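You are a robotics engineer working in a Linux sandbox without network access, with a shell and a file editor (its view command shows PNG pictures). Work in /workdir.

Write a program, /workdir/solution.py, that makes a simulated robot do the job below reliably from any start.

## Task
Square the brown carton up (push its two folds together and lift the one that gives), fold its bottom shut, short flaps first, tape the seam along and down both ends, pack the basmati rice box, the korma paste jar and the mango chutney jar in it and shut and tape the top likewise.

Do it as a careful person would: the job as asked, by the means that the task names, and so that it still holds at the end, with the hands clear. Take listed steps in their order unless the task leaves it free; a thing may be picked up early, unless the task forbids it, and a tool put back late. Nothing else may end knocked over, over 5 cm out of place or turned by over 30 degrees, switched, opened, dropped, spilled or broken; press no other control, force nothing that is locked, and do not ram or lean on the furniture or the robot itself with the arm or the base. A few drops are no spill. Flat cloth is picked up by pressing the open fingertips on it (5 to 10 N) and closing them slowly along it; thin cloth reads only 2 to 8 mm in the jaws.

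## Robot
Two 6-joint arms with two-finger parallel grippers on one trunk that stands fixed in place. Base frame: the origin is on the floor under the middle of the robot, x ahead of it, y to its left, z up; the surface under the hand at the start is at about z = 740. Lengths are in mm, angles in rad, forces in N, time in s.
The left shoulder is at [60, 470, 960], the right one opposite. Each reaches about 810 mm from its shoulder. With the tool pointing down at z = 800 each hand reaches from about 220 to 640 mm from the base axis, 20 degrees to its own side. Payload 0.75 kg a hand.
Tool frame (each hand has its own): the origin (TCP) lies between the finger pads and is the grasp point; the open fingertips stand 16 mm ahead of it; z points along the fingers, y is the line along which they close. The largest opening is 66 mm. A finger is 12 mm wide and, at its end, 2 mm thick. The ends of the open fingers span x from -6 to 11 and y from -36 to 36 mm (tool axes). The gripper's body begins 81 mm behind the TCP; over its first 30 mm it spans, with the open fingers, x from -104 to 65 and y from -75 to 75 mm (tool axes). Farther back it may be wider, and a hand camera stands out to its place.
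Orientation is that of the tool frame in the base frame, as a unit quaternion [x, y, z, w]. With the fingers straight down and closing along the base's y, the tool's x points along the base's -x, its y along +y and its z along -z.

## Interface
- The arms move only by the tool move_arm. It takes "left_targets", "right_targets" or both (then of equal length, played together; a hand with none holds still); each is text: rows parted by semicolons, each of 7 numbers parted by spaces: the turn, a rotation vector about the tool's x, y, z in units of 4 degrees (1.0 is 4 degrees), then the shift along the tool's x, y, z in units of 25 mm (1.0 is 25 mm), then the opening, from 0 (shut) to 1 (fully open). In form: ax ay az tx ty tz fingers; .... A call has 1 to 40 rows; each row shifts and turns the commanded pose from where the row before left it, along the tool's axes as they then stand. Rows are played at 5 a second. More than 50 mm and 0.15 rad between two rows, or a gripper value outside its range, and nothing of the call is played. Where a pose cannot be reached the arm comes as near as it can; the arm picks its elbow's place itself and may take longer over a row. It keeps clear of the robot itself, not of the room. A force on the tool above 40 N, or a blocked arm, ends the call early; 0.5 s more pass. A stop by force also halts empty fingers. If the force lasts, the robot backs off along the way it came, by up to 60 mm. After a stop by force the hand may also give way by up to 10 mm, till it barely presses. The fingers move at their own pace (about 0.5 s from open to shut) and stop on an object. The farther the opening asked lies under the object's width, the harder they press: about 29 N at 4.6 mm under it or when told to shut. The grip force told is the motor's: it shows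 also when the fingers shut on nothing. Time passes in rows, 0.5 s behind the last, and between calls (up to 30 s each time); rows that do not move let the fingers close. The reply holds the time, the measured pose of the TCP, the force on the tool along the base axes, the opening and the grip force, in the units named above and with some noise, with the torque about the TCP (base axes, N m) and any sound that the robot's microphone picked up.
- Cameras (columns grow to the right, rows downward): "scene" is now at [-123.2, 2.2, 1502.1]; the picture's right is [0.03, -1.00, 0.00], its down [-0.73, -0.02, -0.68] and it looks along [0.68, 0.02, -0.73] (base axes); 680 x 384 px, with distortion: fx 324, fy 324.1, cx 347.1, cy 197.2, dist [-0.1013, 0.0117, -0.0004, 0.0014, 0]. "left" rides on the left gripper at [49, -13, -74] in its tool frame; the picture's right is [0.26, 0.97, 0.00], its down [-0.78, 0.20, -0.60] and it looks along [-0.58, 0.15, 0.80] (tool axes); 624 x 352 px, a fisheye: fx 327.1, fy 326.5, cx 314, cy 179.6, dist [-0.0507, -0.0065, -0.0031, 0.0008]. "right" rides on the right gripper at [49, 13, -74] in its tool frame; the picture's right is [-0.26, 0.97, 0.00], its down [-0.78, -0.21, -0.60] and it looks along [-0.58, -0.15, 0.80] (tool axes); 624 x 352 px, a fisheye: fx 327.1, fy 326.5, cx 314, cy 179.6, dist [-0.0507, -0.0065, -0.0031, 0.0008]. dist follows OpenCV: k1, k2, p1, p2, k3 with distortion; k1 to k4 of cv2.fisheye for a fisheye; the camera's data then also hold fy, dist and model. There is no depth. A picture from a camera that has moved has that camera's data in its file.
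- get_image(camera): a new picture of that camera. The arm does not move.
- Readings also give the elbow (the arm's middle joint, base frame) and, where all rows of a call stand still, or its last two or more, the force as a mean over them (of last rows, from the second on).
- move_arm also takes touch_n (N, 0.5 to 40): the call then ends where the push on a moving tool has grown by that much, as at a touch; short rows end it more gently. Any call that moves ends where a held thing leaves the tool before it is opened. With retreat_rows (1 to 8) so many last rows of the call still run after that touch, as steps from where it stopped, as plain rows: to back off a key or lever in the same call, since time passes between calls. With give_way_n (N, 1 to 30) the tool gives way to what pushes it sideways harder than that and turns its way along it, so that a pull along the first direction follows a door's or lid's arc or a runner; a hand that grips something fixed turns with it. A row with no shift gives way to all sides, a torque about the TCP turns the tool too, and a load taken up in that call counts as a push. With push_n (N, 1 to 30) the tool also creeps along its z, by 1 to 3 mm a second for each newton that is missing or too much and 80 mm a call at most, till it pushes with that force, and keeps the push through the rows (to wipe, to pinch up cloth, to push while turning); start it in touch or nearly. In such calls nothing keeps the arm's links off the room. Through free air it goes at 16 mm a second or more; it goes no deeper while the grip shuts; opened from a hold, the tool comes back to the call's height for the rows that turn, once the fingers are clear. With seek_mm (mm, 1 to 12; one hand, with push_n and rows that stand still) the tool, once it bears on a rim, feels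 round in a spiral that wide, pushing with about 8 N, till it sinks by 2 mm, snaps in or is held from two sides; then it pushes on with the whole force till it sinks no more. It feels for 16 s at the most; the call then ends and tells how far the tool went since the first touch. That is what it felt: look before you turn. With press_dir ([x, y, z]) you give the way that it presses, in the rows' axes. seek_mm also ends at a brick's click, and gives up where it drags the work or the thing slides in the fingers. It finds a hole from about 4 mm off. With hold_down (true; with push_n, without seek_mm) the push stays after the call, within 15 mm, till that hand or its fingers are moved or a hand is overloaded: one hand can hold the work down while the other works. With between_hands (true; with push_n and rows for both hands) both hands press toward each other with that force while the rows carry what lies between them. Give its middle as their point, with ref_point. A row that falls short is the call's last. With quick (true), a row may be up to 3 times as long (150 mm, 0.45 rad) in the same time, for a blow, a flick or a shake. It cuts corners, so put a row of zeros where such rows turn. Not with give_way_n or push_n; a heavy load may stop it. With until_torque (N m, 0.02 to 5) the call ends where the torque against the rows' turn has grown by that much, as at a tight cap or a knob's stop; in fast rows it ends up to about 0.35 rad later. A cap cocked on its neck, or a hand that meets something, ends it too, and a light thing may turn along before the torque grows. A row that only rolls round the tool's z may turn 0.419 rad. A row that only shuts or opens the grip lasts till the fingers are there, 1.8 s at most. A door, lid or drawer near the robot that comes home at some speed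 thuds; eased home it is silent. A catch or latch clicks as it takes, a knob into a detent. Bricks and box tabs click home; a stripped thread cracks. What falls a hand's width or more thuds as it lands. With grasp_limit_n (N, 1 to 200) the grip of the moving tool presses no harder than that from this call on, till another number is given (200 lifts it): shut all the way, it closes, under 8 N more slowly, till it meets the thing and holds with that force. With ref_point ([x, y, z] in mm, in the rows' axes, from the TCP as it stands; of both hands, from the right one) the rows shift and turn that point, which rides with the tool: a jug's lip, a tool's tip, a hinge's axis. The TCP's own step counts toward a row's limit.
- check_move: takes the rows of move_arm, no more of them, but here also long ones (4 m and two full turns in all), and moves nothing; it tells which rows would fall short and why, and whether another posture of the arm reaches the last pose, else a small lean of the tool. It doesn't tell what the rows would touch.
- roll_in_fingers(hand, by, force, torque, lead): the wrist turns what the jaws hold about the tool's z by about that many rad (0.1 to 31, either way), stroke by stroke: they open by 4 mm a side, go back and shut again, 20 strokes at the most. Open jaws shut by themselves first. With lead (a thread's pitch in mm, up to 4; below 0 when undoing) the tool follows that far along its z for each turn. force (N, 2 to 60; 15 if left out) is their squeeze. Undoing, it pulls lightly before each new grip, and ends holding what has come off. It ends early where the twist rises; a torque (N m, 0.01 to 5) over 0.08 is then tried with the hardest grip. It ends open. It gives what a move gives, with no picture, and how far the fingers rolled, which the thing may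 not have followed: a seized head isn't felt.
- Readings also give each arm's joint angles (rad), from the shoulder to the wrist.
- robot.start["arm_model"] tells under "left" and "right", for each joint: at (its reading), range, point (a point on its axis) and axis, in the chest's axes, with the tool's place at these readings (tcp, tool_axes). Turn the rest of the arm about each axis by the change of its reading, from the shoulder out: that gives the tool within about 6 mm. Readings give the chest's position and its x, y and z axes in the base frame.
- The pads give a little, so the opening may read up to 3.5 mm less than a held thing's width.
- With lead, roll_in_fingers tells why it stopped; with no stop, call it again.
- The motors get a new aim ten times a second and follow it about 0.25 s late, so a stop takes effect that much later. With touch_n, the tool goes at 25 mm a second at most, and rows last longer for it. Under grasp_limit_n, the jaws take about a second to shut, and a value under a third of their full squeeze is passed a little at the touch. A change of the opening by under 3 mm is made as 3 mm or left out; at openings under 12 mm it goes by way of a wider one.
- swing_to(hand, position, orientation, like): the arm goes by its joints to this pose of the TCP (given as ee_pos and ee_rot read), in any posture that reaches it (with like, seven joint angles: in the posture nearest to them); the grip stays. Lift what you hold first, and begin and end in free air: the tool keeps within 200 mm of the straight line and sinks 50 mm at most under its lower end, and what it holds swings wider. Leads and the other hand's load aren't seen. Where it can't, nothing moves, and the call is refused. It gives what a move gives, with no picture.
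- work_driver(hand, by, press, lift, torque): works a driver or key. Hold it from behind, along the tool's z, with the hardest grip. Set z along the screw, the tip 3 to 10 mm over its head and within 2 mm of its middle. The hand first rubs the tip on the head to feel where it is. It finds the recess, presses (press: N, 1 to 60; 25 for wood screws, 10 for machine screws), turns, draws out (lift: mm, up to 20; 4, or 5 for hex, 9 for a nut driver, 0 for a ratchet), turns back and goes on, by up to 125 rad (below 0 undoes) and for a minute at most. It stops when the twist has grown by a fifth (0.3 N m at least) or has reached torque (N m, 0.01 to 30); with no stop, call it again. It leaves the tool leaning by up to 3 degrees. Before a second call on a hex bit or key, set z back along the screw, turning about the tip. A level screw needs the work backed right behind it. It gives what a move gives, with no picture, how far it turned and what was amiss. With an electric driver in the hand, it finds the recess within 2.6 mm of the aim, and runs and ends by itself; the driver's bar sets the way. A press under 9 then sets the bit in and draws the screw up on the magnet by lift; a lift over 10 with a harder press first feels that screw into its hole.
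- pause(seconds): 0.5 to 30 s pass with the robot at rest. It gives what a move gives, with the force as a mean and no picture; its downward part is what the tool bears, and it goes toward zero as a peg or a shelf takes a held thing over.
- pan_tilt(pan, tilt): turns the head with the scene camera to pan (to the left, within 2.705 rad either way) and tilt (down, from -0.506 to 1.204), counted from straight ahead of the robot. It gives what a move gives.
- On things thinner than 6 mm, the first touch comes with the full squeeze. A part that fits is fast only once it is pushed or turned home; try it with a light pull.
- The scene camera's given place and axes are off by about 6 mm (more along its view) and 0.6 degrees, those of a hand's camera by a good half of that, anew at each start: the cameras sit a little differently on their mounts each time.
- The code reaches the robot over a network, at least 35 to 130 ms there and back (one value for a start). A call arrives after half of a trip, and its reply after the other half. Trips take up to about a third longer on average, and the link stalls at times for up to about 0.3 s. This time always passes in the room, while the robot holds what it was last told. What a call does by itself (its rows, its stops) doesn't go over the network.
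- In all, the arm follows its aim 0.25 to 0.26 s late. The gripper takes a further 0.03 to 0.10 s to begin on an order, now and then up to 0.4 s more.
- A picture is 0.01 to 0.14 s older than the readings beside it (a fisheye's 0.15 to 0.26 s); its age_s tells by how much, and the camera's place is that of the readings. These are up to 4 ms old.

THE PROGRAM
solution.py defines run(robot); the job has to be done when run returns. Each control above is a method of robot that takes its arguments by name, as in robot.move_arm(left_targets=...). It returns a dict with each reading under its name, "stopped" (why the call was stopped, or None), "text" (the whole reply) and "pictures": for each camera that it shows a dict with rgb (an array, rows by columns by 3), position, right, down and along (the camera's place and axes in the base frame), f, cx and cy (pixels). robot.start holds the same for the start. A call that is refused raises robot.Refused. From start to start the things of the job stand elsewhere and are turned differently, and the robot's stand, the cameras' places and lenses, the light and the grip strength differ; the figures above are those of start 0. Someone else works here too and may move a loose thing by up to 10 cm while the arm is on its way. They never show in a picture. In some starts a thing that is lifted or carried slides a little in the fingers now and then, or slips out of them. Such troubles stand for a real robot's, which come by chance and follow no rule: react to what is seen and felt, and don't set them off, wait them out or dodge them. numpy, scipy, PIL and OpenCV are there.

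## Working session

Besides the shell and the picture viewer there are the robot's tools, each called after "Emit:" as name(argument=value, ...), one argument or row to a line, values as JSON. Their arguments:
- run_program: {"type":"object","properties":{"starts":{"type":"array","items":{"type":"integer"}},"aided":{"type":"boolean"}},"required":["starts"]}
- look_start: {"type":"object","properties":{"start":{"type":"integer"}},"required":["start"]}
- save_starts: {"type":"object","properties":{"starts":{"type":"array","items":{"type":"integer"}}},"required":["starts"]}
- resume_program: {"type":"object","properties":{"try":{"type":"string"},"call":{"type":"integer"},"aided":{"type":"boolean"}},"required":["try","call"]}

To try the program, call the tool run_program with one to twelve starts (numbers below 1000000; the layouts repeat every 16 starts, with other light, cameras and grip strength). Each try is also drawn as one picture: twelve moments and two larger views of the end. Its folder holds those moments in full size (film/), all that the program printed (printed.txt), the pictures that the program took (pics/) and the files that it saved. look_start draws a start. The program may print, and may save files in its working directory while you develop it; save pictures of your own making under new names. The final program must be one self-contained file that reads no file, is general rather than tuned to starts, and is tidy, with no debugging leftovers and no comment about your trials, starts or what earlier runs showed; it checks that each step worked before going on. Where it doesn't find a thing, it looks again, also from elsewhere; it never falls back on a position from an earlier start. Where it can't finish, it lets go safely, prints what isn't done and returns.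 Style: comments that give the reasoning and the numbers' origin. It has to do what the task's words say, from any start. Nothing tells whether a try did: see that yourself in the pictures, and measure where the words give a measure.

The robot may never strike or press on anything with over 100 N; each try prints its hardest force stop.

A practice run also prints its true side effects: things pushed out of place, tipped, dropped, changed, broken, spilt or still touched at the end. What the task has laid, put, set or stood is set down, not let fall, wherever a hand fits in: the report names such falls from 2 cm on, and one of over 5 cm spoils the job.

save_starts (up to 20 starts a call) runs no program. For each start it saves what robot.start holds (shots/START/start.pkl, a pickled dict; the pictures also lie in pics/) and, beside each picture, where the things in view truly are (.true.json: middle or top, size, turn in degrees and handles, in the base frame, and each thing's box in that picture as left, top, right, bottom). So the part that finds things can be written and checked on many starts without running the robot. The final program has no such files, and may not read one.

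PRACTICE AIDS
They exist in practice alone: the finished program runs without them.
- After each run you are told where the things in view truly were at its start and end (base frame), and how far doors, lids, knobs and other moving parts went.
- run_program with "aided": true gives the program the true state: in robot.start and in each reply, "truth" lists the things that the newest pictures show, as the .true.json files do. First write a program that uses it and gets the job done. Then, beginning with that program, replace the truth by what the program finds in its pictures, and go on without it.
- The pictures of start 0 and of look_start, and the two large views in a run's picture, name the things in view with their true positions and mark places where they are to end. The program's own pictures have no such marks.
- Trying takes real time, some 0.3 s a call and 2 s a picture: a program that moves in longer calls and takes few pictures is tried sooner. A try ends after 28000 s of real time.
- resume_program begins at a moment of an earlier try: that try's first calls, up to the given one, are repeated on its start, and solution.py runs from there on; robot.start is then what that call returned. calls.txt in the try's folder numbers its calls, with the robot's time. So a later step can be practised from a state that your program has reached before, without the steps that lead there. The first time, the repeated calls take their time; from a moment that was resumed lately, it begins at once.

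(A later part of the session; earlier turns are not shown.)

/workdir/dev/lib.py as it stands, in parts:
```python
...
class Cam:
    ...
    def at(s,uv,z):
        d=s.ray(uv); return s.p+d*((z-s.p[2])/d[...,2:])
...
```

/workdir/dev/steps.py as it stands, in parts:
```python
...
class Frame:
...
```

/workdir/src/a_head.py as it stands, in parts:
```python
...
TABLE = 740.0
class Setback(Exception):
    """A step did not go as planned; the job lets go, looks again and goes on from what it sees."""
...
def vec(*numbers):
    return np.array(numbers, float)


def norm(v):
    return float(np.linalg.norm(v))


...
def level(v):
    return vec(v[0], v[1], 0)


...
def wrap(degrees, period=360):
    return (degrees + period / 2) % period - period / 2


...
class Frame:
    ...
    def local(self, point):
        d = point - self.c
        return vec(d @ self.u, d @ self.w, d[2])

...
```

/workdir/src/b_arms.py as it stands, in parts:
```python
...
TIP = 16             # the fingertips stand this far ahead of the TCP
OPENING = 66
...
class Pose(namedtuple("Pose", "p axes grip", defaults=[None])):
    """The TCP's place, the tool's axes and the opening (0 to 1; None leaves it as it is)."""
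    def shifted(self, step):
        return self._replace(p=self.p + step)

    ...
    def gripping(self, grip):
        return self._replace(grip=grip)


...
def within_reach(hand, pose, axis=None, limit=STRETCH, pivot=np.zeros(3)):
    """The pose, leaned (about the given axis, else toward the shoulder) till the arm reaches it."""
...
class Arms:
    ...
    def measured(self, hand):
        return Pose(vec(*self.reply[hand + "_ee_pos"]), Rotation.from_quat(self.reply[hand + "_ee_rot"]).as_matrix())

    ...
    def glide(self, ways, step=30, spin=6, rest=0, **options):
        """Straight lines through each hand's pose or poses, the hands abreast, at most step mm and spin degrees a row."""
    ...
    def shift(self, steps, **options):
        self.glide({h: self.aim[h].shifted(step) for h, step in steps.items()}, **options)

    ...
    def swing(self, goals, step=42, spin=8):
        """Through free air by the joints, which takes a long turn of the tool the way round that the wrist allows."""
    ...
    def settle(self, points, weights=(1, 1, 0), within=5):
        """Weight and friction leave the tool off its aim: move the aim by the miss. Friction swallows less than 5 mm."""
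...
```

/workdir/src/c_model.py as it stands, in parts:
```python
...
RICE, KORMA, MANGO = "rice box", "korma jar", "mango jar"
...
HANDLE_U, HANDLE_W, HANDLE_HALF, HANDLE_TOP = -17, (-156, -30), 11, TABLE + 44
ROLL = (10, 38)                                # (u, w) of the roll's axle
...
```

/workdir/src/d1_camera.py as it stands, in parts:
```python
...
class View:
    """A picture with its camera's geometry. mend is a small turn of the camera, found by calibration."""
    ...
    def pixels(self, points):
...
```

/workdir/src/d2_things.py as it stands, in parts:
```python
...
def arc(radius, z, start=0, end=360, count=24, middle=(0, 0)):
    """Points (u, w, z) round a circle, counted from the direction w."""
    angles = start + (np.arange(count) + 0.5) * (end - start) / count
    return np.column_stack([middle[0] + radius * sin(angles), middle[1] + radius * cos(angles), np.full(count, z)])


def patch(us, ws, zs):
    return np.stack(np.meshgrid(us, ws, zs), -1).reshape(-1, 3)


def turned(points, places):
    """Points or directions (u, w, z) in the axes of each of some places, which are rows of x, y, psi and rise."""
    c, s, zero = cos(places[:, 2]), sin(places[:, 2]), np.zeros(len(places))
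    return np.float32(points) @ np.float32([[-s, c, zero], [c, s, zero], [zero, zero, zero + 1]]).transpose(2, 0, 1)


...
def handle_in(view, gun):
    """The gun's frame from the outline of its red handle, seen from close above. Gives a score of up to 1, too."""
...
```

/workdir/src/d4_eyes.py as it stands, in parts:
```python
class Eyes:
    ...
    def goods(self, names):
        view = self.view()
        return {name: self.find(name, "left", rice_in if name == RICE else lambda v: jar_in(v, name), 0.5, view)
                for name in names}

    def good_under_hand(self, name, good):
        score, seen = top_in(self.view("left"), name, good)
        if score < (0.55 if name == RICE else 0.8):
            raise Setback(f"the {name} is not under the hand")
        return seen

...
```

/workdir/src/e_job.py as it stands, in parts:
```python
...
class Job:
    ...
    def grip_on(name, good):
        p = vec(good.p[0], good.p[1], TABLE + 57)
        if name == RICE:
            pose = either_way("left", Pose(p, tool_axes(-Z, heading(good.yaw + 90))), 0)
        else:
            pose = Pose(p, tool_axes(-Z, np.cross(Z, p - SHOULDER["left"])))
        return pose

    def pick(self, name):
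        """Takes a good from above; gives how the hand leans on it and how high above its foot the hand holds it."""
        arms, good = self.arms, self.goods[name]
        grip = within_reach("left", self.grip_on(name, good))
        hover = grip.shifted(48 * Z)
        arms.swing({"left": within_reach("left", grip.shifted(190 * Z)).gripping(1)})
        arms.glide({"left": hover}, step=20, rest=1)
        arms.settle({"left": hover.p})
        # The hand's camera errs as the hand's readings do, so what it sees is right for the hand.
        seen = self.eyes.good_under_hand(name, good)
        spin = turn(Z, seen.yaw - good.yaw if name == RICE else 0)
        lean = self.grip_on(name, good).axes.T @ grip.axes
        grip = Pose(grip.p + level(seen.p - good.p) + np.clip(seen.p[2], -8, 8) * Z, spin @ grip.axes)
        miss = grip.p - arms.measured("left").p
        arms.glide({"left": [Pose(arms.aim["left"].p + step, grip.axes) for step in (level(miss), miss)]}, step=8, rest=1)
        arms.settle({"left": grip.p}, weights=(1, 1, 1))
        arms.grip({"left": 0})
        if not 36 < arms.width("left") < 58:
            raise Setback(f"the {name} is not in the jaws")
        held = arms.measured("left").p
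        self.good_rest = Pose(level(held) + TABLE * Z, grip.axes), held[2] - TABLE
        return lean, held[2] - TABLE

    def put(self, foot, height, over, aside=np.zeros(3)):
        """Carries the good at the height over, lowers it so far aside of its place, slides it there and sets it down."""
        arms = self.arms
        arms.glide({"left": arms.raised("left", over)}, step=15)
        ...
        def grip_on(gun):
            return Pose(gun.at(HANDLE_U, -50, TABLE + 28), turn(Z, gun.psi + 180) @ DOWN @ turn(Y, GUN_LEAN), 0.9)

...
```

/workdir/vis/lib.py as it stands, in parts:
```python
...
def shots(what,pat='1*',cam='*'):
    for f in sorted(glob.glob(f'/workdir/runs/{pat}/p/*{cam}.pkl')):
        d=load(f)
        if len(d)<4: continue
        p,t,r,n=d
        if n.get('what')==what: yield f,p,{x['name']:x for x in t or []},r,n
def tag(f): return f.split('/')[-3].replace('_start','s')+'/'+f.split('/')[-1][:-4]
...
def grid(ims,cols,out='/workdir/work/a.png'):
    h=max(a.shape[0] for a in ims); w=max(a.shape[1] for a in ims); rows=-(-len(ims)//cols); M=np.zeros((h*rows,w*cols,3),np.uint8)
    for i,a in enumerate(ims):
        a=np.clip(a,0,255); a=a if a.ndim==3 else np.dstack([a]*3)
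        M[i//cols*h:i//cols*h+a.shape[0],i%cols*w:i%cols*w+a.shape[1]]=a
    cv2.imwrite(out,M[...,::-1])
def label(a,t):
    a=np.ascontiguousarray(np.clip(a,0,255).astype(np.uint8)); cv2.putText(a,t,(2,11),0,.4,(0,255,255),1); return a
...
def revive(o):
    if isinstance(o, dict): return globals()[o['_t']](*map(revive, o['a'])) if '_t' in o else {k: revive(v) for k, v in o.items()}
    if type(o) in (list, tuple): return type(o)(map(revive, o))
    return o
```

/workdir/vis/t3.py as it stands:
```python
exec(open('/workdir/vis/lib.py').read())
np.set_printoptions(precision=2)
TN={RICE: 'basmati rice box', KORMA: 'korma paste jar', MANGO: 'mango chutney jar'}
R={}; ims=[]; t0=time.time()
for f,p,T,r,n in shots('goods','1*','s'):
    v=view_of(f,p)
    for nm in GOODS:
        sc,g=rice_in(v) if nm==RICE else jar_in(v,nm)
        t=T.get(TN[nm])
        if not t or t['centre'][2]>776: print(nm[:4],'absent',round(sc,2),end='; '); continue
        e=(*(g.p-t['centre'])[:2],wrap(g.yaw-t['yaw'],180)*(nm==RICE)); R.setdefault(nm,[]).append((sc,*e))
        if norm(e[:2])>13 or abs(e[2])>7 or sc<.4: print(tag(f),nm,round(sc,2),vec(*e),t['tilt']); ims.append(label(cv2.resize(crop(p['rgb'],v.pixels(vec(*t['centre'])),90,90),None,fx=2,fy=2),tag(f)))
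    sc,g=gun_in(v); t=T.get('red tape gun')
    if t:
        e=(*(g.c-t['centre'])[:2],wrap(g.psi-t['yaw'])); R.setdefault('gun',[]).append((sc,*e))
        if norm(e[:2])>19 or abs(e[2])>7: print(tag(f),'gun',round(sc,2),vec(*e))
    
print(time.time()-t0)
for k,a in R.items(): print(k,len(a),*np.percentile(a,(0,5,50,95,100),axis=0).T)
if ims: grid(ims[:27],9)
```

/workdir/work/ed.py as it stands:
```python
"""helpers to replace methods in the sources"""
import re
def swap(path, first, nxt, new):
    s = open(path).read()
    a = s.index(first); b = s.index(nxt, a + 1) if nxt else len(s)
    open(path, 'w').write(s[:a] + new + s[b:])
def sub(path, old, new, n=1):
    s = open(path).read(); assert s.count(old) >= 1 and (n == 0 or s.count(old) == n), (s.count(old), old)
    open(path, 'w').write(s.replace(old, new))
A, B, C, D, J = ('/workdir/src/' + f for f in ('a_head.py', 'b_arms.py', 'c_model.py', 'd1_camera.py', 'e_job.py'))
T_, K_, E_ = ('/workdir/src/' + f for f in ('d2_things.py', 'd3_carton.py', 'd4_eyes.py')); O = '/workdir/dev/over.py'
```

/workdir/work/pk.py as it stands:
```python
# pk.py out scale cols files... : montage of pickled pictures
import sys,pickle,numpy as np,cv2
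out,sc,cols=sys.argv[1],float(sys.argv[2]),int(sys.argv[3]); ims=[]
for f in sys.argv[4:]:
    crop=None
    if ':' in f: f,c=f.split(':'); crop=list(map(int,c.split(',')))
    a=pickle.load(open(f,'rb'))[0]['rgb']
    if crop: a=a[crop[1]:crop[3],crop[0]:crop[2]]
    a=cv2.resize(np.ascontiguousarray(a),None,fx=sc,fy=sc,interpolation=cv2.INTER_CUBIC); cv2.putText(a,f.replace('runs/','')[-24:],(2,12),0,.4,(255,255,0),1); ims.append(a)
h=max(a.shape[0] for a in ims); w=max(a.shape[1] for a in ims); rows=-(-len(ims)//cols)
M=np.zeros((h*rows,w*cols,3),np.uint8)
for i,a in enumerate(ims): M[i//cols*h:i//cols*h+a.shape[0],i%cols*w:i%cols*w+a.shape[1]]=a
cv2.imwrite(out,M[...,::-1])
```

```bash
cd /workdir && cat > work/e1.py <<'E'
exec(open('/workdir/work/ed.py').read())
swap(J,'    def pick(self, name):','        arms.grip({"left": 0})','''    def pick(self, name):
        """Takes a good from above; gives how the hand leans on it and how high above its foot the hand holds it."""
        arms, good = self.arms, self.goods[name]
        plain = self.grip_on(name, good)
        # Leaned about its fingertips, the hand keeps both of them as far from the top's edges as before.
        grip = within_reach("left", plain, pivot=TIP * Z)
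        arms.swing({"left": within_reach("left", grip.shifted(190 * Z)).gripping(1)})
        for _ in range(3):
            hover = grip.shifted(Z * (48 + abs(grip.axes[2, 1]) * OPENING / 2))
            arms.glide({"left": hover}, step=20, rest=1)
            arms.settle({"left": hover.p})
            # The hand's camera errs as the hand's readings do, so what it sees is right for the hand.
            guess, good = good, self.eyes.good_under_hand(name, good)
            plain = plain.turned(Z, good.yaw - guess.yaw if name == RICE else 0).shifted(level(good.p - guess.p))
            grip = within_reach("left", plain.shifted(np.clip(good.p[2], -8, 8) * Z), pivot=TIP * Z)
            if norm(level(good.p - guess.p)) < 20:
                break
        miss = grip.p - arms.measured("left").p
        arms.glide({"left": Pose(arms.aim["left"].p + level(miss), grip.axes)}, step=8)
        for share in (0.7, 0.3):
            arms.shift({"left": share * miss[2] * Z}, step=8, rest=1)
            # In free air the hand hangs below its aim.
            if arms.measured("left").p[2] > arms.aim["left"].p[2] + 6:
                raise Setback(f"a finger stands on the {name}")
        arms.settle({"left": grip.p}, weights=(1, 1, 1))
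''')
E
python3 work/e1.py; grep -h -A4 "good_under_hand" runs/11[01]_*/log.txt | grep -v "^--" | cut -c1-110 | awk '/good_under/{n=0} {n++} n<=2' | head -70
```

```text
   [18] good_under_hand 0.1s: k [387.1 112.   -2.8] -35 err [3.1 8. ] 0 z 773 tilt 0
  [19] l [386 111 795] e[-1  1 -2] F[ 0 -2  2] w65.7 | (405,-145) -9 t0 lw=2
   [36] good_under_hand 0.1s: m [483.8  44.6  -2.4] -35 err [3.8 6.6] 0 z 773 tilt 0
  [37] l [485  43 799] e[-2  2 -4] F[ 0 -1  3] w66.1 | (404,-145) -9 t0 lw=2
   [56] good_under_hand 0.4s: r [596.1 150.9  -3.5] 172 err [-2.9  4.9] 2 z 773 tilt 0
  [57] l [595 147 797] e[-2  1 -5] F[ 2 -2  4] w66.1 | (404,-145) -9 t0 
   [88] good_under_hand 0.1s: k [483.8 183.   -1.6] -18 err [1.8 7. ] 0 z 773 tilt 0
  [89] l [485 185 794] e[-2  2 -4] F[0 0 4] w65.7 | (418,-88) -11 t0 
   [18] good_under_hand 0.1s: m [390.  159.5   0.2] -30 err [1.  2.5] 0 z 773 tilt 0
  [19] l [389 160 798] e[-1  2 -2] F[ 2 -1  2] w66.0 | (398,-109) -90 t0 lw=2
   [38] good_under_hand 0.1s: k [419.5  55.1   0.2] -35 err [0.5 3.1] 0 z 773 tilt 0
  [39] l [419  56 800] e[-2  2 -3] F[ 2 -1  3] w66.0 | (393,-140) -10 t0 lw=2
   [57] good_under_hand 0.3s: r [545.9 124.9  -0.5] 176 err [-2.1  2.9] 3 z 773 tilt 0
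  [58] l [546 124 800] e[-3  0 -5] F[0 0 4] w66.0 | (393,-140) -10 t0 lw=2
   [112] good_under_hand 0.1s: k [441.9 211.    0.6] -20 err [-0.1  2. ] 0 z 773 tilt 0
  [113] l [440 211 798] e[-1  1 -2] F[ 1 -1  3] w66.0 | (409,-54) -2 t0 lw=2
   [437] good_under_hand 0.4s: r [346.8 282.5  -1.2] 134 err [-1.2  2.5] 2 z 773 tilt 0
  [438] l [346 282 794] e[ 0 -1 -4] F[ 2 -2  4] w66.0 | (345,-62) 60 t0 
   [453] good_under_hand 0.1s: k [474.9 210.2  -0.9] -17 err [0.9 1.2] 0 z 773 tilt 0
  [454] l [476 210 797] e[-1  0 -3] F[ 1 -1  4] w65.9 | (327,-53) 58 t0 ftf=-35
   [472] good_under_hand 0.1s: m [274.1 187.9  -0.1] -36 err [1.1 2.9] 0 z 773 tilt 0
  [473] l [280 188 801] e[3 0 2] F[2 1 8] w66.0 | (322,-48) 57 t0 ftf=-42 ltf=-39 lw=89
   [18] good_under_hand 0.3s: r [393.6  39.2   4.2] 104 err [-6.4 -2.8] 1 z 773 tilt 0
  [19] l [396  40 804] e[ 1  2 -3] F[ 2 -2  4] w65.8 | (401,-248) -12 t0 lw=2
   [37] good_under_hand 0.1s: m [540.6  88.1   5.4] -27 err [-4.4 -4.9] 0 z 773 tilt 0
  [38] l [543  87 807] e[-1  2 -5] F[ 2 -2  3] w66.1 | (401,-248) -12 t0 
   [84] good_under_hand 0.3s: r [523.  180.    2.5] 0 err [-3. -7.] 2 z 773 tilt 0
  [85] l [524 179 800] e[-2 -1 -4] F[ 2 -1  5] w66.1 | (428,-93) -19 t0 
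   [18] good_under_hand 0.3s: r [561.  147.6  -1.6] 128 err [ 0.  -1.4] -1 z 773 tilt 0
  [19] l [563 146 800] e[-1  1 -4] F[ 2 -2  4] w66.0 | (445,-55) -0 t0 lw=2
   [18] good_under_hand 0.1s: k [299.6  50.2   3.1] -43 err [-4.4 -7.8] 0 z 773 tilt 0
  [19] l [301  51 800] e[ 0  1 -3] F[ 2 -2  3] w66.0 | (416,-123) -5 t0 lw=2
   [36] good_under_hand 0.3s: r [574.9 148.1   2. ] 169 err [-1.1 -5.9] 1 z 773 tilt 0
  [37] l [577 146 804] e[-3 -1 -5] F[ 3 -2  3] w66.0 | (416,-123) -5 t0 lw=2
   [18] good_under_hand 0.1s: k [386.5 101.6  -4.2] -31 err [ 3.5 -5.4] 0 z 773 tilt 0
  [19] l [387 102 793] e[-2 -1 -2] F[ 2 -2  4] w65.8 | (478,-84) -18 t0 lw=2
   [36] good_under_hand 0.1s: m [550.6 128.6  -1.2] -21 err [ 2.6 -3.4] 0 z 773 tilt 0
  [37] l [554 129 802] e[-1  2 -5] F[ 4 -3  5] w66.0 | (477,-84) -18 t0 lw=2
!! [55] the rice box is not under the hand :: good_under_hand:963 < pick:1172 < make_room:1241
  [57] l [ 614  189 1008] e[  1  -1 -32] F[ 4 -1 -5] w65.8 | (477,-84) -18 t0 
   [66] good_under_hand 0.4s: r [640.6 196.1  -1.6] 4 err [-23.4  -4.9] -1 z 773 tilt 0
make_room: the left arm cannot follow its way to [645. 194. 805.]
!! [77] the rice box is not under the hand :: good_under_hand:963 < pick:1172 < make_room:1241
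  [79] l [ 606  192 1011] e[ -1   0 -29] F[ 2 -1 -6] w65.8 | (477,-84) -18 t0 
   [18] good_under_hand 0.1s: k [606.8  98.6  -1.6] -25 err [ 2.8 -0.4] 0 z 773 tilt 0
  [19] l [608  97 799] e[-2  0 -6] F[ 1 -2  4] w66.0 | 
   [35] good_under_hand 0.4s: r [492.8 -24.   -2. ] 74 err [2.8 4. ] -6 z 773 tilt 0
  [36] l [493 -24 801] e[-3  2 -6] F[ 2 -2  3] w66.0 | (445,-205) 0 t0 lw=2
   [18] good_under_hand 0.1s: m [453.  158.2 -10.1] -26 err [6.  2.2] 0 z 773 tilt 0
  [19] l [452 158 788] e[-1  2 -3] F[ 3 -2  4] w66.0 | (395,-205) 0 t0 
   [37] good_under_hand 0.1s: k [360.2  43.9 -10.1] -41 err [7.2 1.9] 0 z 773 tilt 0
  [38] l [359  43 788] e[-2  1 -3] F[ 0 -1  4] w64.1 | (395,-205) -0 t0 lw=2
   [57] good_under_hand 0.3s: r [565.5  43.2  -9.4] 39 err [5.5 2.2] -3 z 773 tilt 0
  [58] l [576  34 832] e[ 6 -7 32] F[-8  6 30] w65.1 | (395,-205) 0 t0 lw=2
   [71] good_under_hand 0.4s: r [590.2  26.6 -14.5] 40 err [11.2  3.6] -4 z 773 tilt 0
  [72] l [590  26 792] e[-3  2 -9] F[-8  6  3] w66.0 | (395,-205) 0 t0 lw=2
```

```bash
cd /workdir && cat > work/e1.py <<'E'
exec(open('/workdir/work/ed.py').read())
sub(J,'return lean, held[2] - TABLE','return plain.axes.T @ grip.axes, held[2] - TABLE')
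E
python3 work/e1.py; cat > vis/hd.py <<'E'
exec(open('/workdir/vis/lib.py').read())
R=[];seen=set()
for f,p,T,r,n in shots('gun hover','1*','r'):
    t=T.get('red tape gun'); g=revive(n['args'])[0]
    key=tuple(np.round(g.c,1))
    if not t or key in seen: continue
    seen.add(key)
    s,h=handle_in(View(p),g); tr=Frame(t['centre'],t['yaw']); e=vec(s,*tr.local(h.c)[:2],wrap(h.psi-tr.psi)); R.append(e)
    if s<.85 or norm(e[1:3])>10 or abs(e[3])>5: print(tag(f),f'{s:.2f}',e[1:],tr.local(g.c)[:2],t.get('tilt'))
print(len(R),np.percentile(R,(0,5,50,95,100),axis=0).T)
E
python3 vis/hd.py; python3 vis/t3.py | tail -20; sed -n '/def splay/,/# --- tape/p' src/e_job.py | tail -32
```

```text
rice absent 0.82; rice absent 0.82; rice absent 0.73; rice absent 0.73; 109s12/047s mango jar 0.62 [13. -3.  0.] 0
rice absent 0.8; rice absent 0.79; rice absent 0.81; rice absent 0.81; korm absent 0.71; rice absent 0.82; rice absent 0.7; korm absent 0.75; rice absent 0.58; korm absent 0.84; mang absent 0.82; rice absent 0; 111s33/508s korma jar 0.32 [-73.  92.  -0.] 0
mang absent 0.3; rice absent 0; 111s33/602s korma jar 0.78 [145. -15.  -0.] 0
mang absent 0.32; 111s34/130s gun 0.63 [-18.25  10.08  -4.5 ]
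rice absent 0; 120s33/508s korma jar 0.32 [-73.  92.  -0.] 0
mang absent 0.3; rice absent 0; korm absent 0.36; mang absent 0.36; rice absent 0; korm absent 0.36; mang absent 0.36; rice absent 0; korm absent 0.76; mang absent 0.32; 64.77263474464417
rice box 188 [0.72 0.78 0.94 1.07 1.12] [-6.75 -4.    0.75  6.49 10.  ] [-5.75 -4.08  2.    6.    8.25] [-2.47 -1.26  0.07  1.58  3.2 ]
korma jar 199 [0.32 0.64 0.77 0.87 0.9 ] [-73.  -9.   2.   7. 145.] [-15.  -5.   1.   4.  92.] [0. 0. 0. 0. 0.]
mango jar 198 [0.55 0.59 0.72 0.83 0.9 ] [-11.  -9.   2.   9.  13.] [-10.  -4.   0.   4.   8.] [0. 0. 0. 0. 0.]
gun 191 [0.63 0.68 0.85 0.91 0.92] [-18.25 -12.17  -3.37   0.91   3.66] [-6.57 -4.95  0.51  6.43 12.83] [-6.  -6.   1.   1.5  3. ]
                                                  -angle, 54, lean, camera, gap=-gap) for angle, gap in stages])

            arms.come({h: poses[0] for h, poses in way((0, 16)).items()}, HINGE[UPRIGHT] + 120)
            self.expect(flaps=(90, 90, 90, 90, *flaps))
            arms.glide(way(*[(angle, 5) for angle in np.linspace(15, most, 5)]), step=7, rest=3)
            arms.glide(way((most - 25, 12), (40, 12), (15, 12)), step=10)
            arms.leave(HANDS, HINGE[UPRIGHT] + 120)

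    def fold_top(self):
        arms, frame = self.arms, self.carton.frame
        high = HINGE[UPRIGHT] + 120

        def short(hand, *stages, **more):
            aside = 22 * frame.w if hand == "left" else 0
            return [on_short_flap(hand, frame, UPRIGHT, *stage, aside=aside, **more) for stage in stages]

        arms.come({h: short(h, (-60, 83, 20), gap=0)[0] for h in HANDS}, high)
        self.confirm()
        self.expect(flaps=(90, 90, 90, 90, 90, 90, 50, 50))
        arms.glide({h: short(h, (-25, 64, 20), (-5, 64, 20), *self.FOLD_IN, *self.FOLD_DOWN) for h in HANDS}, step=7, spin=4)
        arms.glide({"left": short("left", *[(112, 52, 12)] * 4), "right": short("right", *self.CREASE)},
                   step=7, spin=4, rest=3)
        arms.glide({"right": short("right", *self.BACK_OUT)}, step=8, spin=4)
        for hand in ("right", "left"):
            arms.leave([hand], high)
            arms.come({hand: on_long_flap(hand, frame, UPRIGHT, -62, 86, gap=0)}, high)
            arms.glide({hand: [on_long_flap(hand, frame, UPRIGHT, a) for a in (-22, -5, 20, 45, 70, 90, 102)]},
                       step=7, rest=3)
        arms.glide(both(lambda h, s: on_long_flap(h, frame, UPRIGHT, 50, up=30)), step=10)
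        arms.leave(HANDS, high)

    # --- tape ----------------------------------------------------------------------------------Traceback (most recent call last):
  File "/workdir/vis/hd.py", line 4, in <module>
    t=T.get('red tape gun'); g=revive(n['args'])[0]
                                      ~^^^^^^^^
KeyError: 'args'
```

```bash
cd /workdir && sed -i "s/^    t=T.get('red tape gun'); g=/    if 'args' not in n: continue\n    t=T.get('red tape gun'); g=/" vis/hd.py && python3 vis/hd.py; grep -n -B6 -A6 "left the tool" runs/111_start33/log.txt | cut -c1-170 | tail -50; python3 work/pk.py work/a.png 3 2 runs/111_start33/p/508s.pkl:150,60,450,330 runs/111_start33/p/602s.pkl:150,60,450,330
```

```text
111s32/222r 0.92 [-3.4 29.9 -1.4] [ 2.  -0.6] 0
111s32/240r 0.92 [-3.1 30.8 -1.5] [ 2.2 -1.3] 0
111s32/258r 0.92 [-4.6 31.3 -1.6] [ 2.4 -1.1] 0
111s33/240r 0.92 [10.  12.7  1.5] [-1.1 -3.3] 0
111s33/309r 0.93 [ 9.  16.7  1.8] [ 5.1 -3.9] 0
111s33/328r 0.93 [ 8.5 16.   1.8] [ 3.1 -5.3] 0
111s33/529r 0.91 [ 9.3 14.2  1.4] [-2.3 -3.3] 0
111s33/613r 0.92 [ 8.8 14.1  1.4] [-2.6 -3.2] 0
111s35/140r 0.91 [-11.8  21.7  -2.8] [-6.4 -3.5] 0
111s35/224r 0.90 [-11.7  22.   -2.5] [-5.8 -2.6] 0
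111s35/277r 0.90 [-12.1  21.9  -2.9] [-6.4 -3.4] 0
111s35/340r 0.91 [-11.9  21.3  -3. ] [-5.2 -4. ] 0
111s38/148r 0.94 [-12.1  19.2  -3. ] [ 5.7 -6.8] 0
111s38/184r 0.95 [-13.2  17.7  -3.5] [ 7.8 -7.8] 0
111s38/220r 0.94 [-11.4  19.6  -2.8] [ 2.6 -6.2] 0
111s38/303r 0.94 [-11.3  19.8  -2.8] [ 2.3 -6.9] 0
111s39/182r 0.95 [-11.7  14.9  -2.1] [-4.1  0.5] 0
111s39/272r 0.95 [-11.3  14.4  -1.9] [-4.1  0.4] 0
111s39/325r 0.95 [-11.5  14.5  -1.8] [-3.8  1.5] 0
116s35/154r 0.91 [-11.9  21.9  -2.8] [-5.9 -3.4] 0
120s33/529r 0.90 [ 8.9 12.8  1.5] [-1.6 -3.2] 0
122s33/633r 0.91 [ 9.  14.3  1.6] [-2.2 -1.5] 0
125s36/170r 0.93 [16.8  3.2  3.4] [ 7.  -9.4] 0
23 [[  0.9   0.9   0.9   0.9   1. ]
 [-13.2 -12.1 -11.3   9.9  16.8]
 [  3.2  12.7  17.7  30.7  31.3]
 [ -3.5  -3.   -1.8   1.8   3.4]]
209-  [165] r [ 280 -176  973] e[-1 -1 -1] F[0 1 3] w66.0 | (421,-57) -2 t0 lw=35
210-  [166] r [ 279 -177  864] e[-2 -2  0] F[1 2 3] w66.0 | (421,-57) -2 t0 lw=35
211-   [167] carton_by_hands 0.7s: lying [414.9 -54.9] psi -1.7 sh 37 flaps [0 0 0 0 0 0 0 0] | err [ 1.9 -6.2] 0.3 true  sh 35 [0 0 1 0 0 0 1 0] tilt 0
212-  [168] r [ 310 -177  837] e[-3 -2 -2] F[ 0 -1  4] w66.0 | (421,-57) -2 t0 lw=35
213-  [169] r [ 313 -181  847] e[ -2  -6 -11] F[ 1  2 -7] w33.1 | (421,-58) -1 t1 lw=35
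214-  [170] r [ 323 -179  874] e[ -1  -3 -11] F[ 3  7 -5] w18.6 | (426,-58) -1 t7 bbf=-2 ftf=2 lw=37
215:    >>[171] stopped in row 4 (right hand): the held thing left the tool; the commanded pose is now the measured one
216-  [171] r [ 334 -180  897] e[ -2  -4 -11] F[1 1 0] w9.4 | (427,-60) -0 t13 bbf=-3 ftf=2 lw=38
217-  [172] r [ 335 -178  901] e[-1 -2 -8] F[ 0  2 -6] w9.3 | (428,-59) -1 t13 bbf=-3 ftf=2 lw=38
218-  [173] r [ 344 -178  918] e[-2 -2 -7] F[ 1  3 -6] w2.6 | (426,-55) -1 t20 bbf=-4 ftf=3 lw=35
219-  [174] r [ 394 -112 1027] e[-1 -1 -2] F[-11 -11  -6] w2.6 | (338,-46) 0 t3 bbf=-2 lw=44
220-  [175] r [ 396 -111 1002] e[1 1 0] F[3 3 3] w2.6 | (340,-45) 0 t3 bbf=-2 lw=44
221-  [176] r [ 396 -111  998] e[1 1 0] F[3 3 3] w2.6 | (340,-44) 0 t3 bbf=-2 lw=44
--
345-  [288] r [ 133   82 1072] e[ 16   2 -24] F[ 0  0 -1] w23.7 | 
346-  [289] r [ 261 -176 1170] e[  0   2 -12] F[4 8 3] w22.1 | (339,-50) 59 t0 ftf=2 lw=89
347-  [290] l [ 271  124 1009] e[  1  -1 -10] F[ 8 -6  0] w66.0 | (338,-47) 59 t0 lw=89
348-  [291] l [ 302  469 1057] e[ 32 344  38] F[7 0 3] w66.0 | 
349-  [292] r [ 401 -486  979] e[-1  3 -5] F[ 0 -2  0] w21.9 | (338,-47) 58 t0 
350-    >>[293] heard: thud
351:    >>[293] stopped in row 4 (right hand): the held thing left the tool; the commanded pose is now the measured one
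352-  [293] r [ 389 -526  964] e[ 0  2 -2] F[-2  2 -1] w0.0 | (338,-47) 58 t0 
353:tape: stopped in row 4 (right hand): the held thing left the tool; the commanded pose is now the measured one
354:!! [293] stopped in row 4 (right hand): the held thing left the tool; the commanded pose is now the measured one :: play:267 < swing:310 < put_gun_back:1606 < tape:17
355-  [295] l [ 302  470 1056] e[ 2  0 -4] F[-1  1  1] w66.0 | (338,-47) 58 t0 
356-  [296] r [ 388 -527 1035] e[-1 -1 -5] F[ 1  0 -5] w0.0 | (338,-47) 58 t0 
357-  [297] l [ 302  470 1056] e[ 2  0 -4] F[6 0 3] w66.0 | 
358-  [298] r [ 298 -471 1054] e[-91  56  14] F[-3 -1 -5] w0.0 | 
359--- @298
360-      carton score 620.25
```

View /workdir/work/a.png

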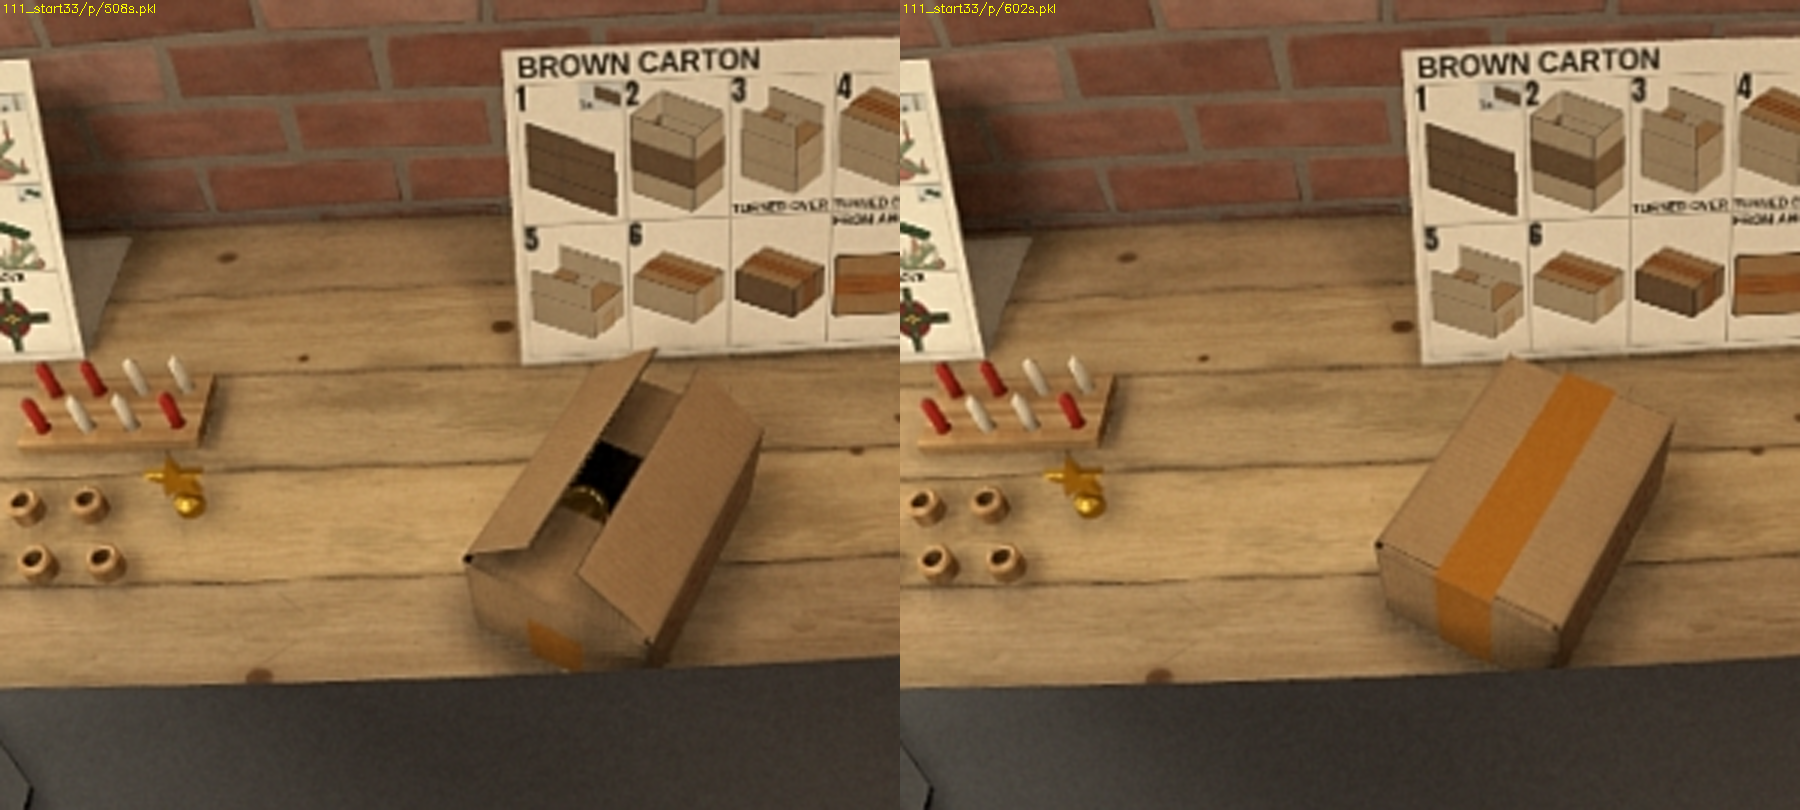

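```bash
cd /workdir && cat > vis/hd2.py <<'E'
exec(open('/workdir/vis/lib.py').read())
ims=[]
for f,p,T,r,n in shots('gun hover','1*','r'):
    if tag(f) not in sys.argv[1:]: continue
    t=T.get('red tape gun'); g=revive(n['args'])[0]; v=View(p)
    s,h=handle_in(v,g); tr=Frame(t['centre'],t['yaw']); a=np.uint8(v.rgb).copy()
    for fr,col in ((tr,(0,255,0)),(h,(0,255,255))):
        P=np.vstack([patch(HANDLE_U+vec(-1,1)*HANDLE_HALF,np.linspace(*HANDLE_W,20),HANDLE_TOP-3),patch(HANDLE_U+np.linspace(-11,11,8),HANDLE_W[1],HANDLE_TOP-3),arc(52,TABLE+55,middle=ROLL,count=40)])
        for x,y in np.int32(v.pixels(np.array([fr.at(*q) for q in P]))): cv2.circle(a,(x,y),1,col,-1)
    ims.append(label(a,tag(f)))
grid(ims,2)
E
python3 vis/hd2.py 111s32/222r 111s33/240r 111s35/140r 125s36/170r; grep -h "roller 0" runs/111_start32/log.txt runs/125_start36/log.txt runs/122_start33/log.txt runs/116_start35/log.txt| cut -c1-150
```

```text
   [179] roller 0.0s: [189.1  35.7  29. ] guess [176.  42.  12.] at [-172.6   13.6  882.9] true [-170.1   10.3  897.3]
   [196] roller 0.0s: [184.2  44.2  23.6] guess [189.1  35.7  29. ] at [-85.8   7.6 932. ] true [-87.8   4.9 935.6]
   [208] roller 0.0s: [184.5  49.6  24.3] guess [184.2  44.2  23.6] at [ 23.    4.8 932. ] true [ 19.5   1.2 935.9]
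   [221] roller 0.0s: [200.4  50.2  15.2] guess [184.5  49.6  24.3] at [122.3 -10.6 922. ] true [127.7 -16.5 925.1]
   [540] roller 0.0s: [179.8  40.1  19.5] guess [176.  42.  12.] at [-171.    -2.2  823.8] true [-174.2   -4.1  826.1]
   [557] roller 0.0s: [180.2  41.   16.9] guess [179.8  40.1  19.5] at [-90.1   6.3 860. ] true [-91.3   4.6 862.1]
   [569] roller 0.0s: [179.3  37.9  16.9] guess [180.2  41.   16.9] at [ 10.7   0.2 860. ] true [ 16.5  -0.6 862.7]
   [582] roller 0.0s: [181.1  38.    7.1] guess [179.3  37.9  16.9] at [137.5  -9.8 844.5] true [132.   -7.3 833.1]
   [169] roller 0.1s: [183.9  38.2   2.8] guess [176.  42.  12.] at [-174.5  -18.6  889.5] true [-178.6  -18.5  886.2]
   [228] roller 0.0s: [186.4  34.8   5.4] guess [183.9  38.2   2.8] at [-38.1  10.9 932. ] true [-38.6   9.6 937.1]
   [240] roller 0.0s: [182.3  30.2   6.3] guess [186.4  34.8   5.4] at [  7.6   4.4 932. ] true [ 14.2   3.1 935.5]
   [253] roller 0.0s: [157.4  30.2  13.9] guess [182.3  30.2   6.3] at [167.2  11.8 926.6] true [171.4   6.7 922. ]
```

View /workdir/work/a.png

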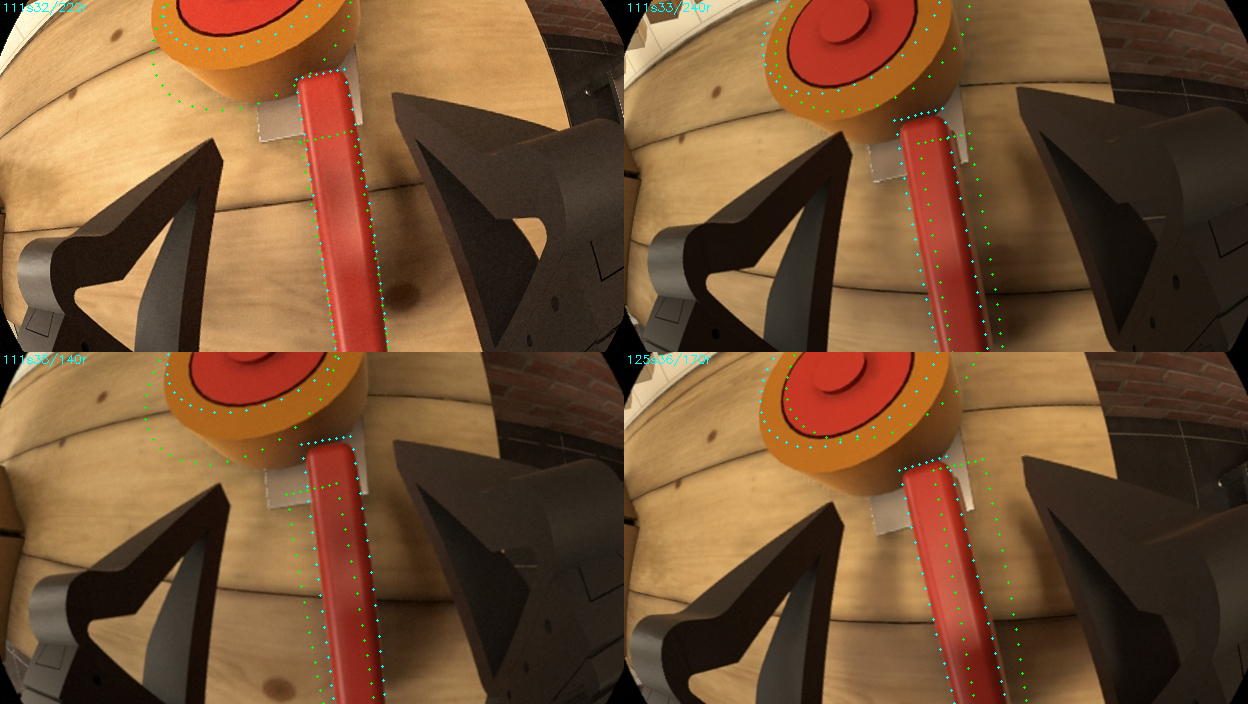

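```bash
cd /workdir && ./bld patience=5 && python3 work/dry2.py 5 7 2>&1 | tail -5
```

```text
5 make_ro make_ro make_ro fetch fetch open_up stand_u fold_sh fold_lo tape tidy_gu note_ta tip_ove set_upr splay pack pack pack fold_to tape tidy_gu note_ta
7 make_ro make_ro make_ro fetch open_up stand_u fold_sh fold_lo tape tidy_gu note_ta tip_ove set_upr splay pack pack pack fold_to tape tidy_gu note_ta
```

Emit:
run_program(
  starts=[40,41,42,43,44,45,46,47,50,53,54,55],
  aided=true,
)

```text
start 40: the program ran to its end; ended at 1135 s after 554 calls; force stops 0; side effects: none; picture: runs/127_start40/film.png
truly, at the start (base frame, mm): basmati rice box middle [599.0, 126.0, 773.0], turned 9.0 degrees; brown carton inside top [396.0, -111.0, 818.0], turned -117.0 degrees; korma paste jar middle [477.0, 81.0, 773.0], turned 10.0 degrees; mango chutney jar middle [314.0, 87.0, 773.0], turned -32.0 degrees; brown carton back wall middle [367.0, -264.0, 751.0], turned to 178.0 degrees (shut 90.0, open 0.0); brown carton back bottom flap middle [288.0, -224.0, 751.0], turned to 0.0 degrees (shut 90.0, open 0.0); lid middle [314.0, 87.0, 802.0], turned -32.0 degrees; brown carton front bottom flap middle [357.0, -90.0, 742.0], turned to 0.0 degrees (shut 90.0, open 0.0); brown carton left wall middle [452.0, -100.0, 748.0], turned to 2.0 degrees (shut 90.0, open 0.0); brown carton left bottom flap middle [376.0, -61.0, 748.0], turned to 0.0 degrees (shut 90.0, open 0.0); brown carton back top flap middle [446.0, -305.0, 751.0], turned to 0.0 degrees (shut 90.0, open 0.0); brown carton front top flap middle [515.0, -172.0, 742.0], turned to 0.0 degrees (shut 90.0, open 0.0); brown carton left top flap middle [527.0, -139.0, 748.0], turned to 0.0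 degrees (shut 90.0, open 0.0); lid middle [477.0, 81.0, 802.0], turned 10.0 degrees; gold star middle [445.0, 295.0, 777.0], turned -90.0 degrees; carton leaflet middle [727.0, -228.0, 873.0], turned -89.0 degrees
truly, at the end (base frame, mm): brown carton middle [383.0, 9.0, 792.0], turned -32.0 degrees; wooden bead middle [380.0, 480.0, 752.0], turned 90.0 degrees; wooden bead middle [380.0, 418.0, 752.0], turned 90.0 degrees; red tape gun middle [435.0, -489.0, 769.0], turned 16.0 degrees; wooden bead middle [380.0, 356.0, 752.0], turned 90.0 degrees; wooden bead middle [442.0, 449.0, 752.0], turned 90.0 degrees; wooden bead middle [442.0, 387.0, 752.0], turned 90.0 degrees; gold star middle [445.0, 295.0, 777.0], turned -90.0 degrees; red candle middle [532.0, 458.0, 773.0], turned 90.0 degrees; white candle middle [532.0, 413.0, 773.0], turned 90.0 degrees; white candle middle [532.0, 368.0, 773.0], turned 90.0 degrees; red candle middle [532.0, 323.0, 773.0], turned 90.0 degrees; red tree stand middle [485.0, 660.0, 855.0], turned -90.0 degrees; red candle middle [577.0, 458.0, 773.0], turned 90.0 degrees; red candle middle [577.0, 413.0, 773.0], turned 90.0 degrees; candle holder middle [555.0, 390.0, 748.0], turned -90.0 degrees
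truly, parts that move: brown carton back wall turns from 90 (shut) to 0 (open) degrees: 178 at the start, 45 to 178 on the way, 92.5 at the end; brown carton back bottom flap turns from 90 (shut) to 0 (open) degrees: 0 at the start, -3.3 to 90.3 on the way, 90 at the end; brown carton front bottom flap turns from 90 (shut) to 0 (open) degrees: 0 at the start, -4.2 to 90.4 on the way, 90 at the end; brown carton left wall turns from 90 (shut) to 0 (open) degrees: 2 at the start, 2 to 135 on the way, 87.5 at the end; brown carton left bottom flap turns from 90 (shut) to 0 (open) degrees: 0 at the start, -0.1 to 152.1 on the way, 89.7 at the end; brown carton back top flap turns from 90 (shut) to 0 (open) degrees: 0 at the start, -83.3 to 90.3 on the way, 90.2 at the end; brown carton front top flap turns from 90 (shut) to 0 (open) degrees: 0 at the start, -81 to 90.3 on the way, 89.2 at the end; brown carton left top flap turns from 90 (shut) to 0 (open) degrees: 0 at the start, -70.9 to 105.6 on the way, 89.9 at the end

start 41: the program ran to its end; ended at 2083 s after 967 calls; force stops 2, the hardest at 40 N; side effects: none; picture: runs/127_start41/film.png
truly, at the start (base frame, mm): brown carton middle [466.0, -96.0, 742.0], turned -109.0 degrees; basmati rice box middle [588.0, 188.0, 773.0], turned -128.0 degrees; brown carton inside top [424.0, -82.0, 818.0], turned -109.0 degrees; korma paste jar middle [471.0, 200.0, 773.0], turned 116.0 degrees; mango chutney jar middle [387.0, 139.0, 773.0], turned -82.0 degrees; lid middle [387.0, 139.0, 802.0], turned -82.0 degrees; lid middle [471.0, 200.0, 802.0], turned 116.0 degrees; brown carton front bottom flap middle [382.0, -67.0, 742.0], turned to 0.0 degrees (shut 90.0, open 0.0); brown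 carton left bottom flap middle [398.0, -35.0, 748.0], turned to 0.0 degrees (shut 90.0, open 0.0); brown carton back bottom flap middle [333.0, -209.0, 751.0], turned to 0.0 degrees (shut 90.0, open 0.0); gold star middle [445.0, 395.0, 777.0], turned -90.0 degrees; brown carton left wall middle [478.0, -63.0, 748.0], turned to 2.0 degrees (shut 90.0, open 0.0); brown carton back wall middle [417.0, -238.0, 751.0], turned to 178.0 degrees (shut 90.0, open 0.0); wooden bead middle [380.0, 456.0, 752.0], turned 90.0 degrees; red candle middle [532.0, 423.0, 773.0], turned 90.0 degrees; wooden bead middle [442.0, 487.0, 752.0], turned 90.0 degrees
truly, at the end (base frame, mm): brown carton middle [369.0, 9.0, 792.0], turned -28.0 degrees; wooden bead middle [380.0, 456.0, 752.0], turned 90.0 degrees; wooden bead middle [380.0, 518.0, 752.0], turned 90.0 degrees; gold star middle [445.0, 395.0, 777.0], turned -90.0 degrees; wooden bead middle [380.0, 580.0, 752.0], turned 90.0 degrees; wooden bead middle [442.0, 487.0, 752.0], turned 90.0 degrees; red tape gun middle [452.0, -448.0, 769.0], turned 13.0 degrees; wooden bead middle [442.0, 549.0, 752.0], turned 90.0 degrees; white candle middle [532.0, 468.0, 773.0], turned 90.0 degrees; white candle middle [532.0, 513.0, 773.0], turned 90.0 degrees; red candle middle [532.0, 423.0, 773.0], turned 90.0 degrees; red candle middle [532.0, 558.0, 773.0], turned 90.0 degrees; white candle middle [577.0, 468.0, 773.0], turned 90.0 degrees; red candle middle [577.0, 513.0, 773.0], turned 90.0 degrees; candle holder middle [555.0, 490.0, 748.0], turned -90.0 degrees; white candle middle [577.0, 423.0, 773.0], turned 90.0 degrees
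truly, parts that move: brown carton front bottom flap turns from 90 (shut) to 0 (open) degrees: 0 at the start, -3.3 to 90.3 on the way, 90 at the end; brown carton left bottom flap turns from 90 (shut) to 0 (open) degrees: 0 at the start, -2.6 to 146.2 on the way, 89.7 at the end; brown carton back bottom flap turns from 90 (shut) to 0 (open) degrees: 0 at the start, -2.6 to 90.3 on the way, 90 at the end; brown carton left wall turns from 90 (shut) to 0 (open) degrees: 2 at the start, 2 to 135 on the way, 89.9 at the end; brown carton back wall turns from 90 (shut) to 0 (open) degrees: 178 at the start, 45 to 178 on the way, 90.1 at the end; brown carton back top flap turns from 90 (shut) to 0 (open) degrees: 0 at the start, -82.7 to 90.4 on the way, 89.6 at the end; brown carton front top flap turns from 90 (shut) to 0 (open) degrees: 0 at the start, -76.6 to 90.3 on the way, 90.3 at the end; brown carton left top flap turns from 90 (shut) to 0 (open) degrees: 0 at the start, -69.9 to 112.9 on the way, 89.9 at the end

start 42: the program ran to its end; ended at 913 s after 420 calls; force stops 1, the hardest at 46 N; side effects: kit rice is still touched; kit carton left top is still touched; picture: runs/127_start42/film.png
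truly, at the start (base frame, mm): brown carton middle [445.0, -55.0, 742.0], turned -90.0 degrees; basmati rice box middle [572.0, 280.0, 773.0], turned 40.0 degrees; brown carton inside top [400.0, -55.0, 818.0], turned -90.0 degrees; korma paste jar middle [610.0, 165.0, 773.0], turned 123.0 degrees; mango chutney jar middle [447.0, 241.0, 773.0], turned -113.0 degrees; lid middle [447.0, 241.0, 802.0], turned -113.0 degrees; gold star middle [445.0, 395.0, 777.0], turned -90.0 degrees; wooden bead middle [380.0, 456.0, 752.0], turned 90.0 degrees; lid middle [610.0, 165.0, 802.0], turned 123.0 degrees; brown carton front bottom flap middle [356.0, -55.0, 742.0], turned to 0.0 degrees (shut 90.0, open 0.0); brown carton left bottom flap middle [360.0, -20.0, 748.0], turned to 0.0 degrees (shut 90.0, open 0.0); red candle middle [532.0, 423.0, 773.0], turned 90.0 degrees; brown carton back bottom flap middle [356.0, -205.0, 751.0], turned to 0.0 degrees (shut 90.0, open 0.0); wooden bead middle [442.0, 487.0, 752.0], turned 90.0 degrees; wooden bead middle [380.0, 518.0, 752.0], turned 90.0 degrees; white candle middle [532.0, 468.0, 773.0], turned 90.0 degrees
truly, at the end (base frame, mm): brown carton middle [382.0, 94.0, 802.0], turned 23.0 degrees; basmati rice box middle [352.0, -9.0, 819.0], turned -72.0 degrees; korma paste jar middle [330.0, 223.0, 773.0], turned 173.0 degrees; mango chutney jar middle [449.0, 247.0, 773.0], turned -118.0 degrees; brown carton left top flap middle [304.0, -23.0, 876.0], turned to 1.5 degrees (shut 90.0, open 0.0); brown carton left wall middle [310.0, -21.0, 792.0], turned to 89.4 degrees (shut 90.0, open 0.0); brown carton back top flap middle [434.0, -46.0, 890.0], turned to 7.0 degrees (shut 90.0, open 0.0); brown carton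 back wall middle [443.0, -47.0, 802.0], turned to 90.6 degrees (shut 90.0, open 0.0); brown carton front top flap middle [375.0, 91.0, 890.0], turned to -0.6 degrees (shut 90.0, open 0.0); brown carton back bottom flap middle [433.0, -10.0, 752.0], turned to 90.3 degrees (shut 90.0, open 0.0); brown carton front bottom flap middle [401.0, 60.0, 752.0], turned to 90.3 degrees (shut 90.0, open 0.0); brown carton right bottom flap middle [484.0, 53.0, 762.0], turned to 90.1 degrees (shut 90.0, open 0.0); brown carton right top flap middle [509.0, 64.0, 897.0], turned to -1.1 degrees (shut 90.0, open 0.0); lid middle [330.0, 223.0, 802.0], turned 173.0 degrees; lid middle [449.0, 247.0, 802.0], turned -118.0 degrees; red tape gun middle [455.0, -465.0, 769.0], turned 10.0 degrees
truly, parts that move: brown carton front bottom flap turns from 90 (shut) to 0 (open) degrees: 0 at the start, -1.5 to 90.5 on the way, 90.3 at the end; brown carton left bottom flap turns from 90 (shut) to 0 (open) degrees: 0 at the start, -0.9 to 150.2 on the way, 90.1 at the end; brown carton back bottom flap turns from 90 (shut) to 0 (open) degrees: 0 at the start, -3.2 to 90.5 on the way, 90.3 at the end; brown carton back wall turns from 90 (shut) to 0 (open) degrees: 178 at the start, 45 to 178 on the way, 90.6 at the end; brown carton left wall turns from 90 (shut) to 0 (open) degrees: 2 at the start, 2 to 135 on the way, 89.4 at the end; brown carton back top flap turns from 90 (shut) to 0 (open) degrees: 0 at the start, -1.9 to 7.4 on the way, 7 at the end; brown carton left top flap turns from 90 (shut) to 0 (open) degrees: 0 at the start, -0.6 to 2.1 on the way, 1.5 at the end; brown carton front top flap turns from 90 (shut) to 0 (open) degrees: 0 at the start, -25.5 to 24.6 on the way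, -0.6 at the end

start 43: the program ran to its end; ended at 532 s after 298 calls; force stops 1, the hardest at 40 N; side effects: none; picture: runs/127_start43/film.png
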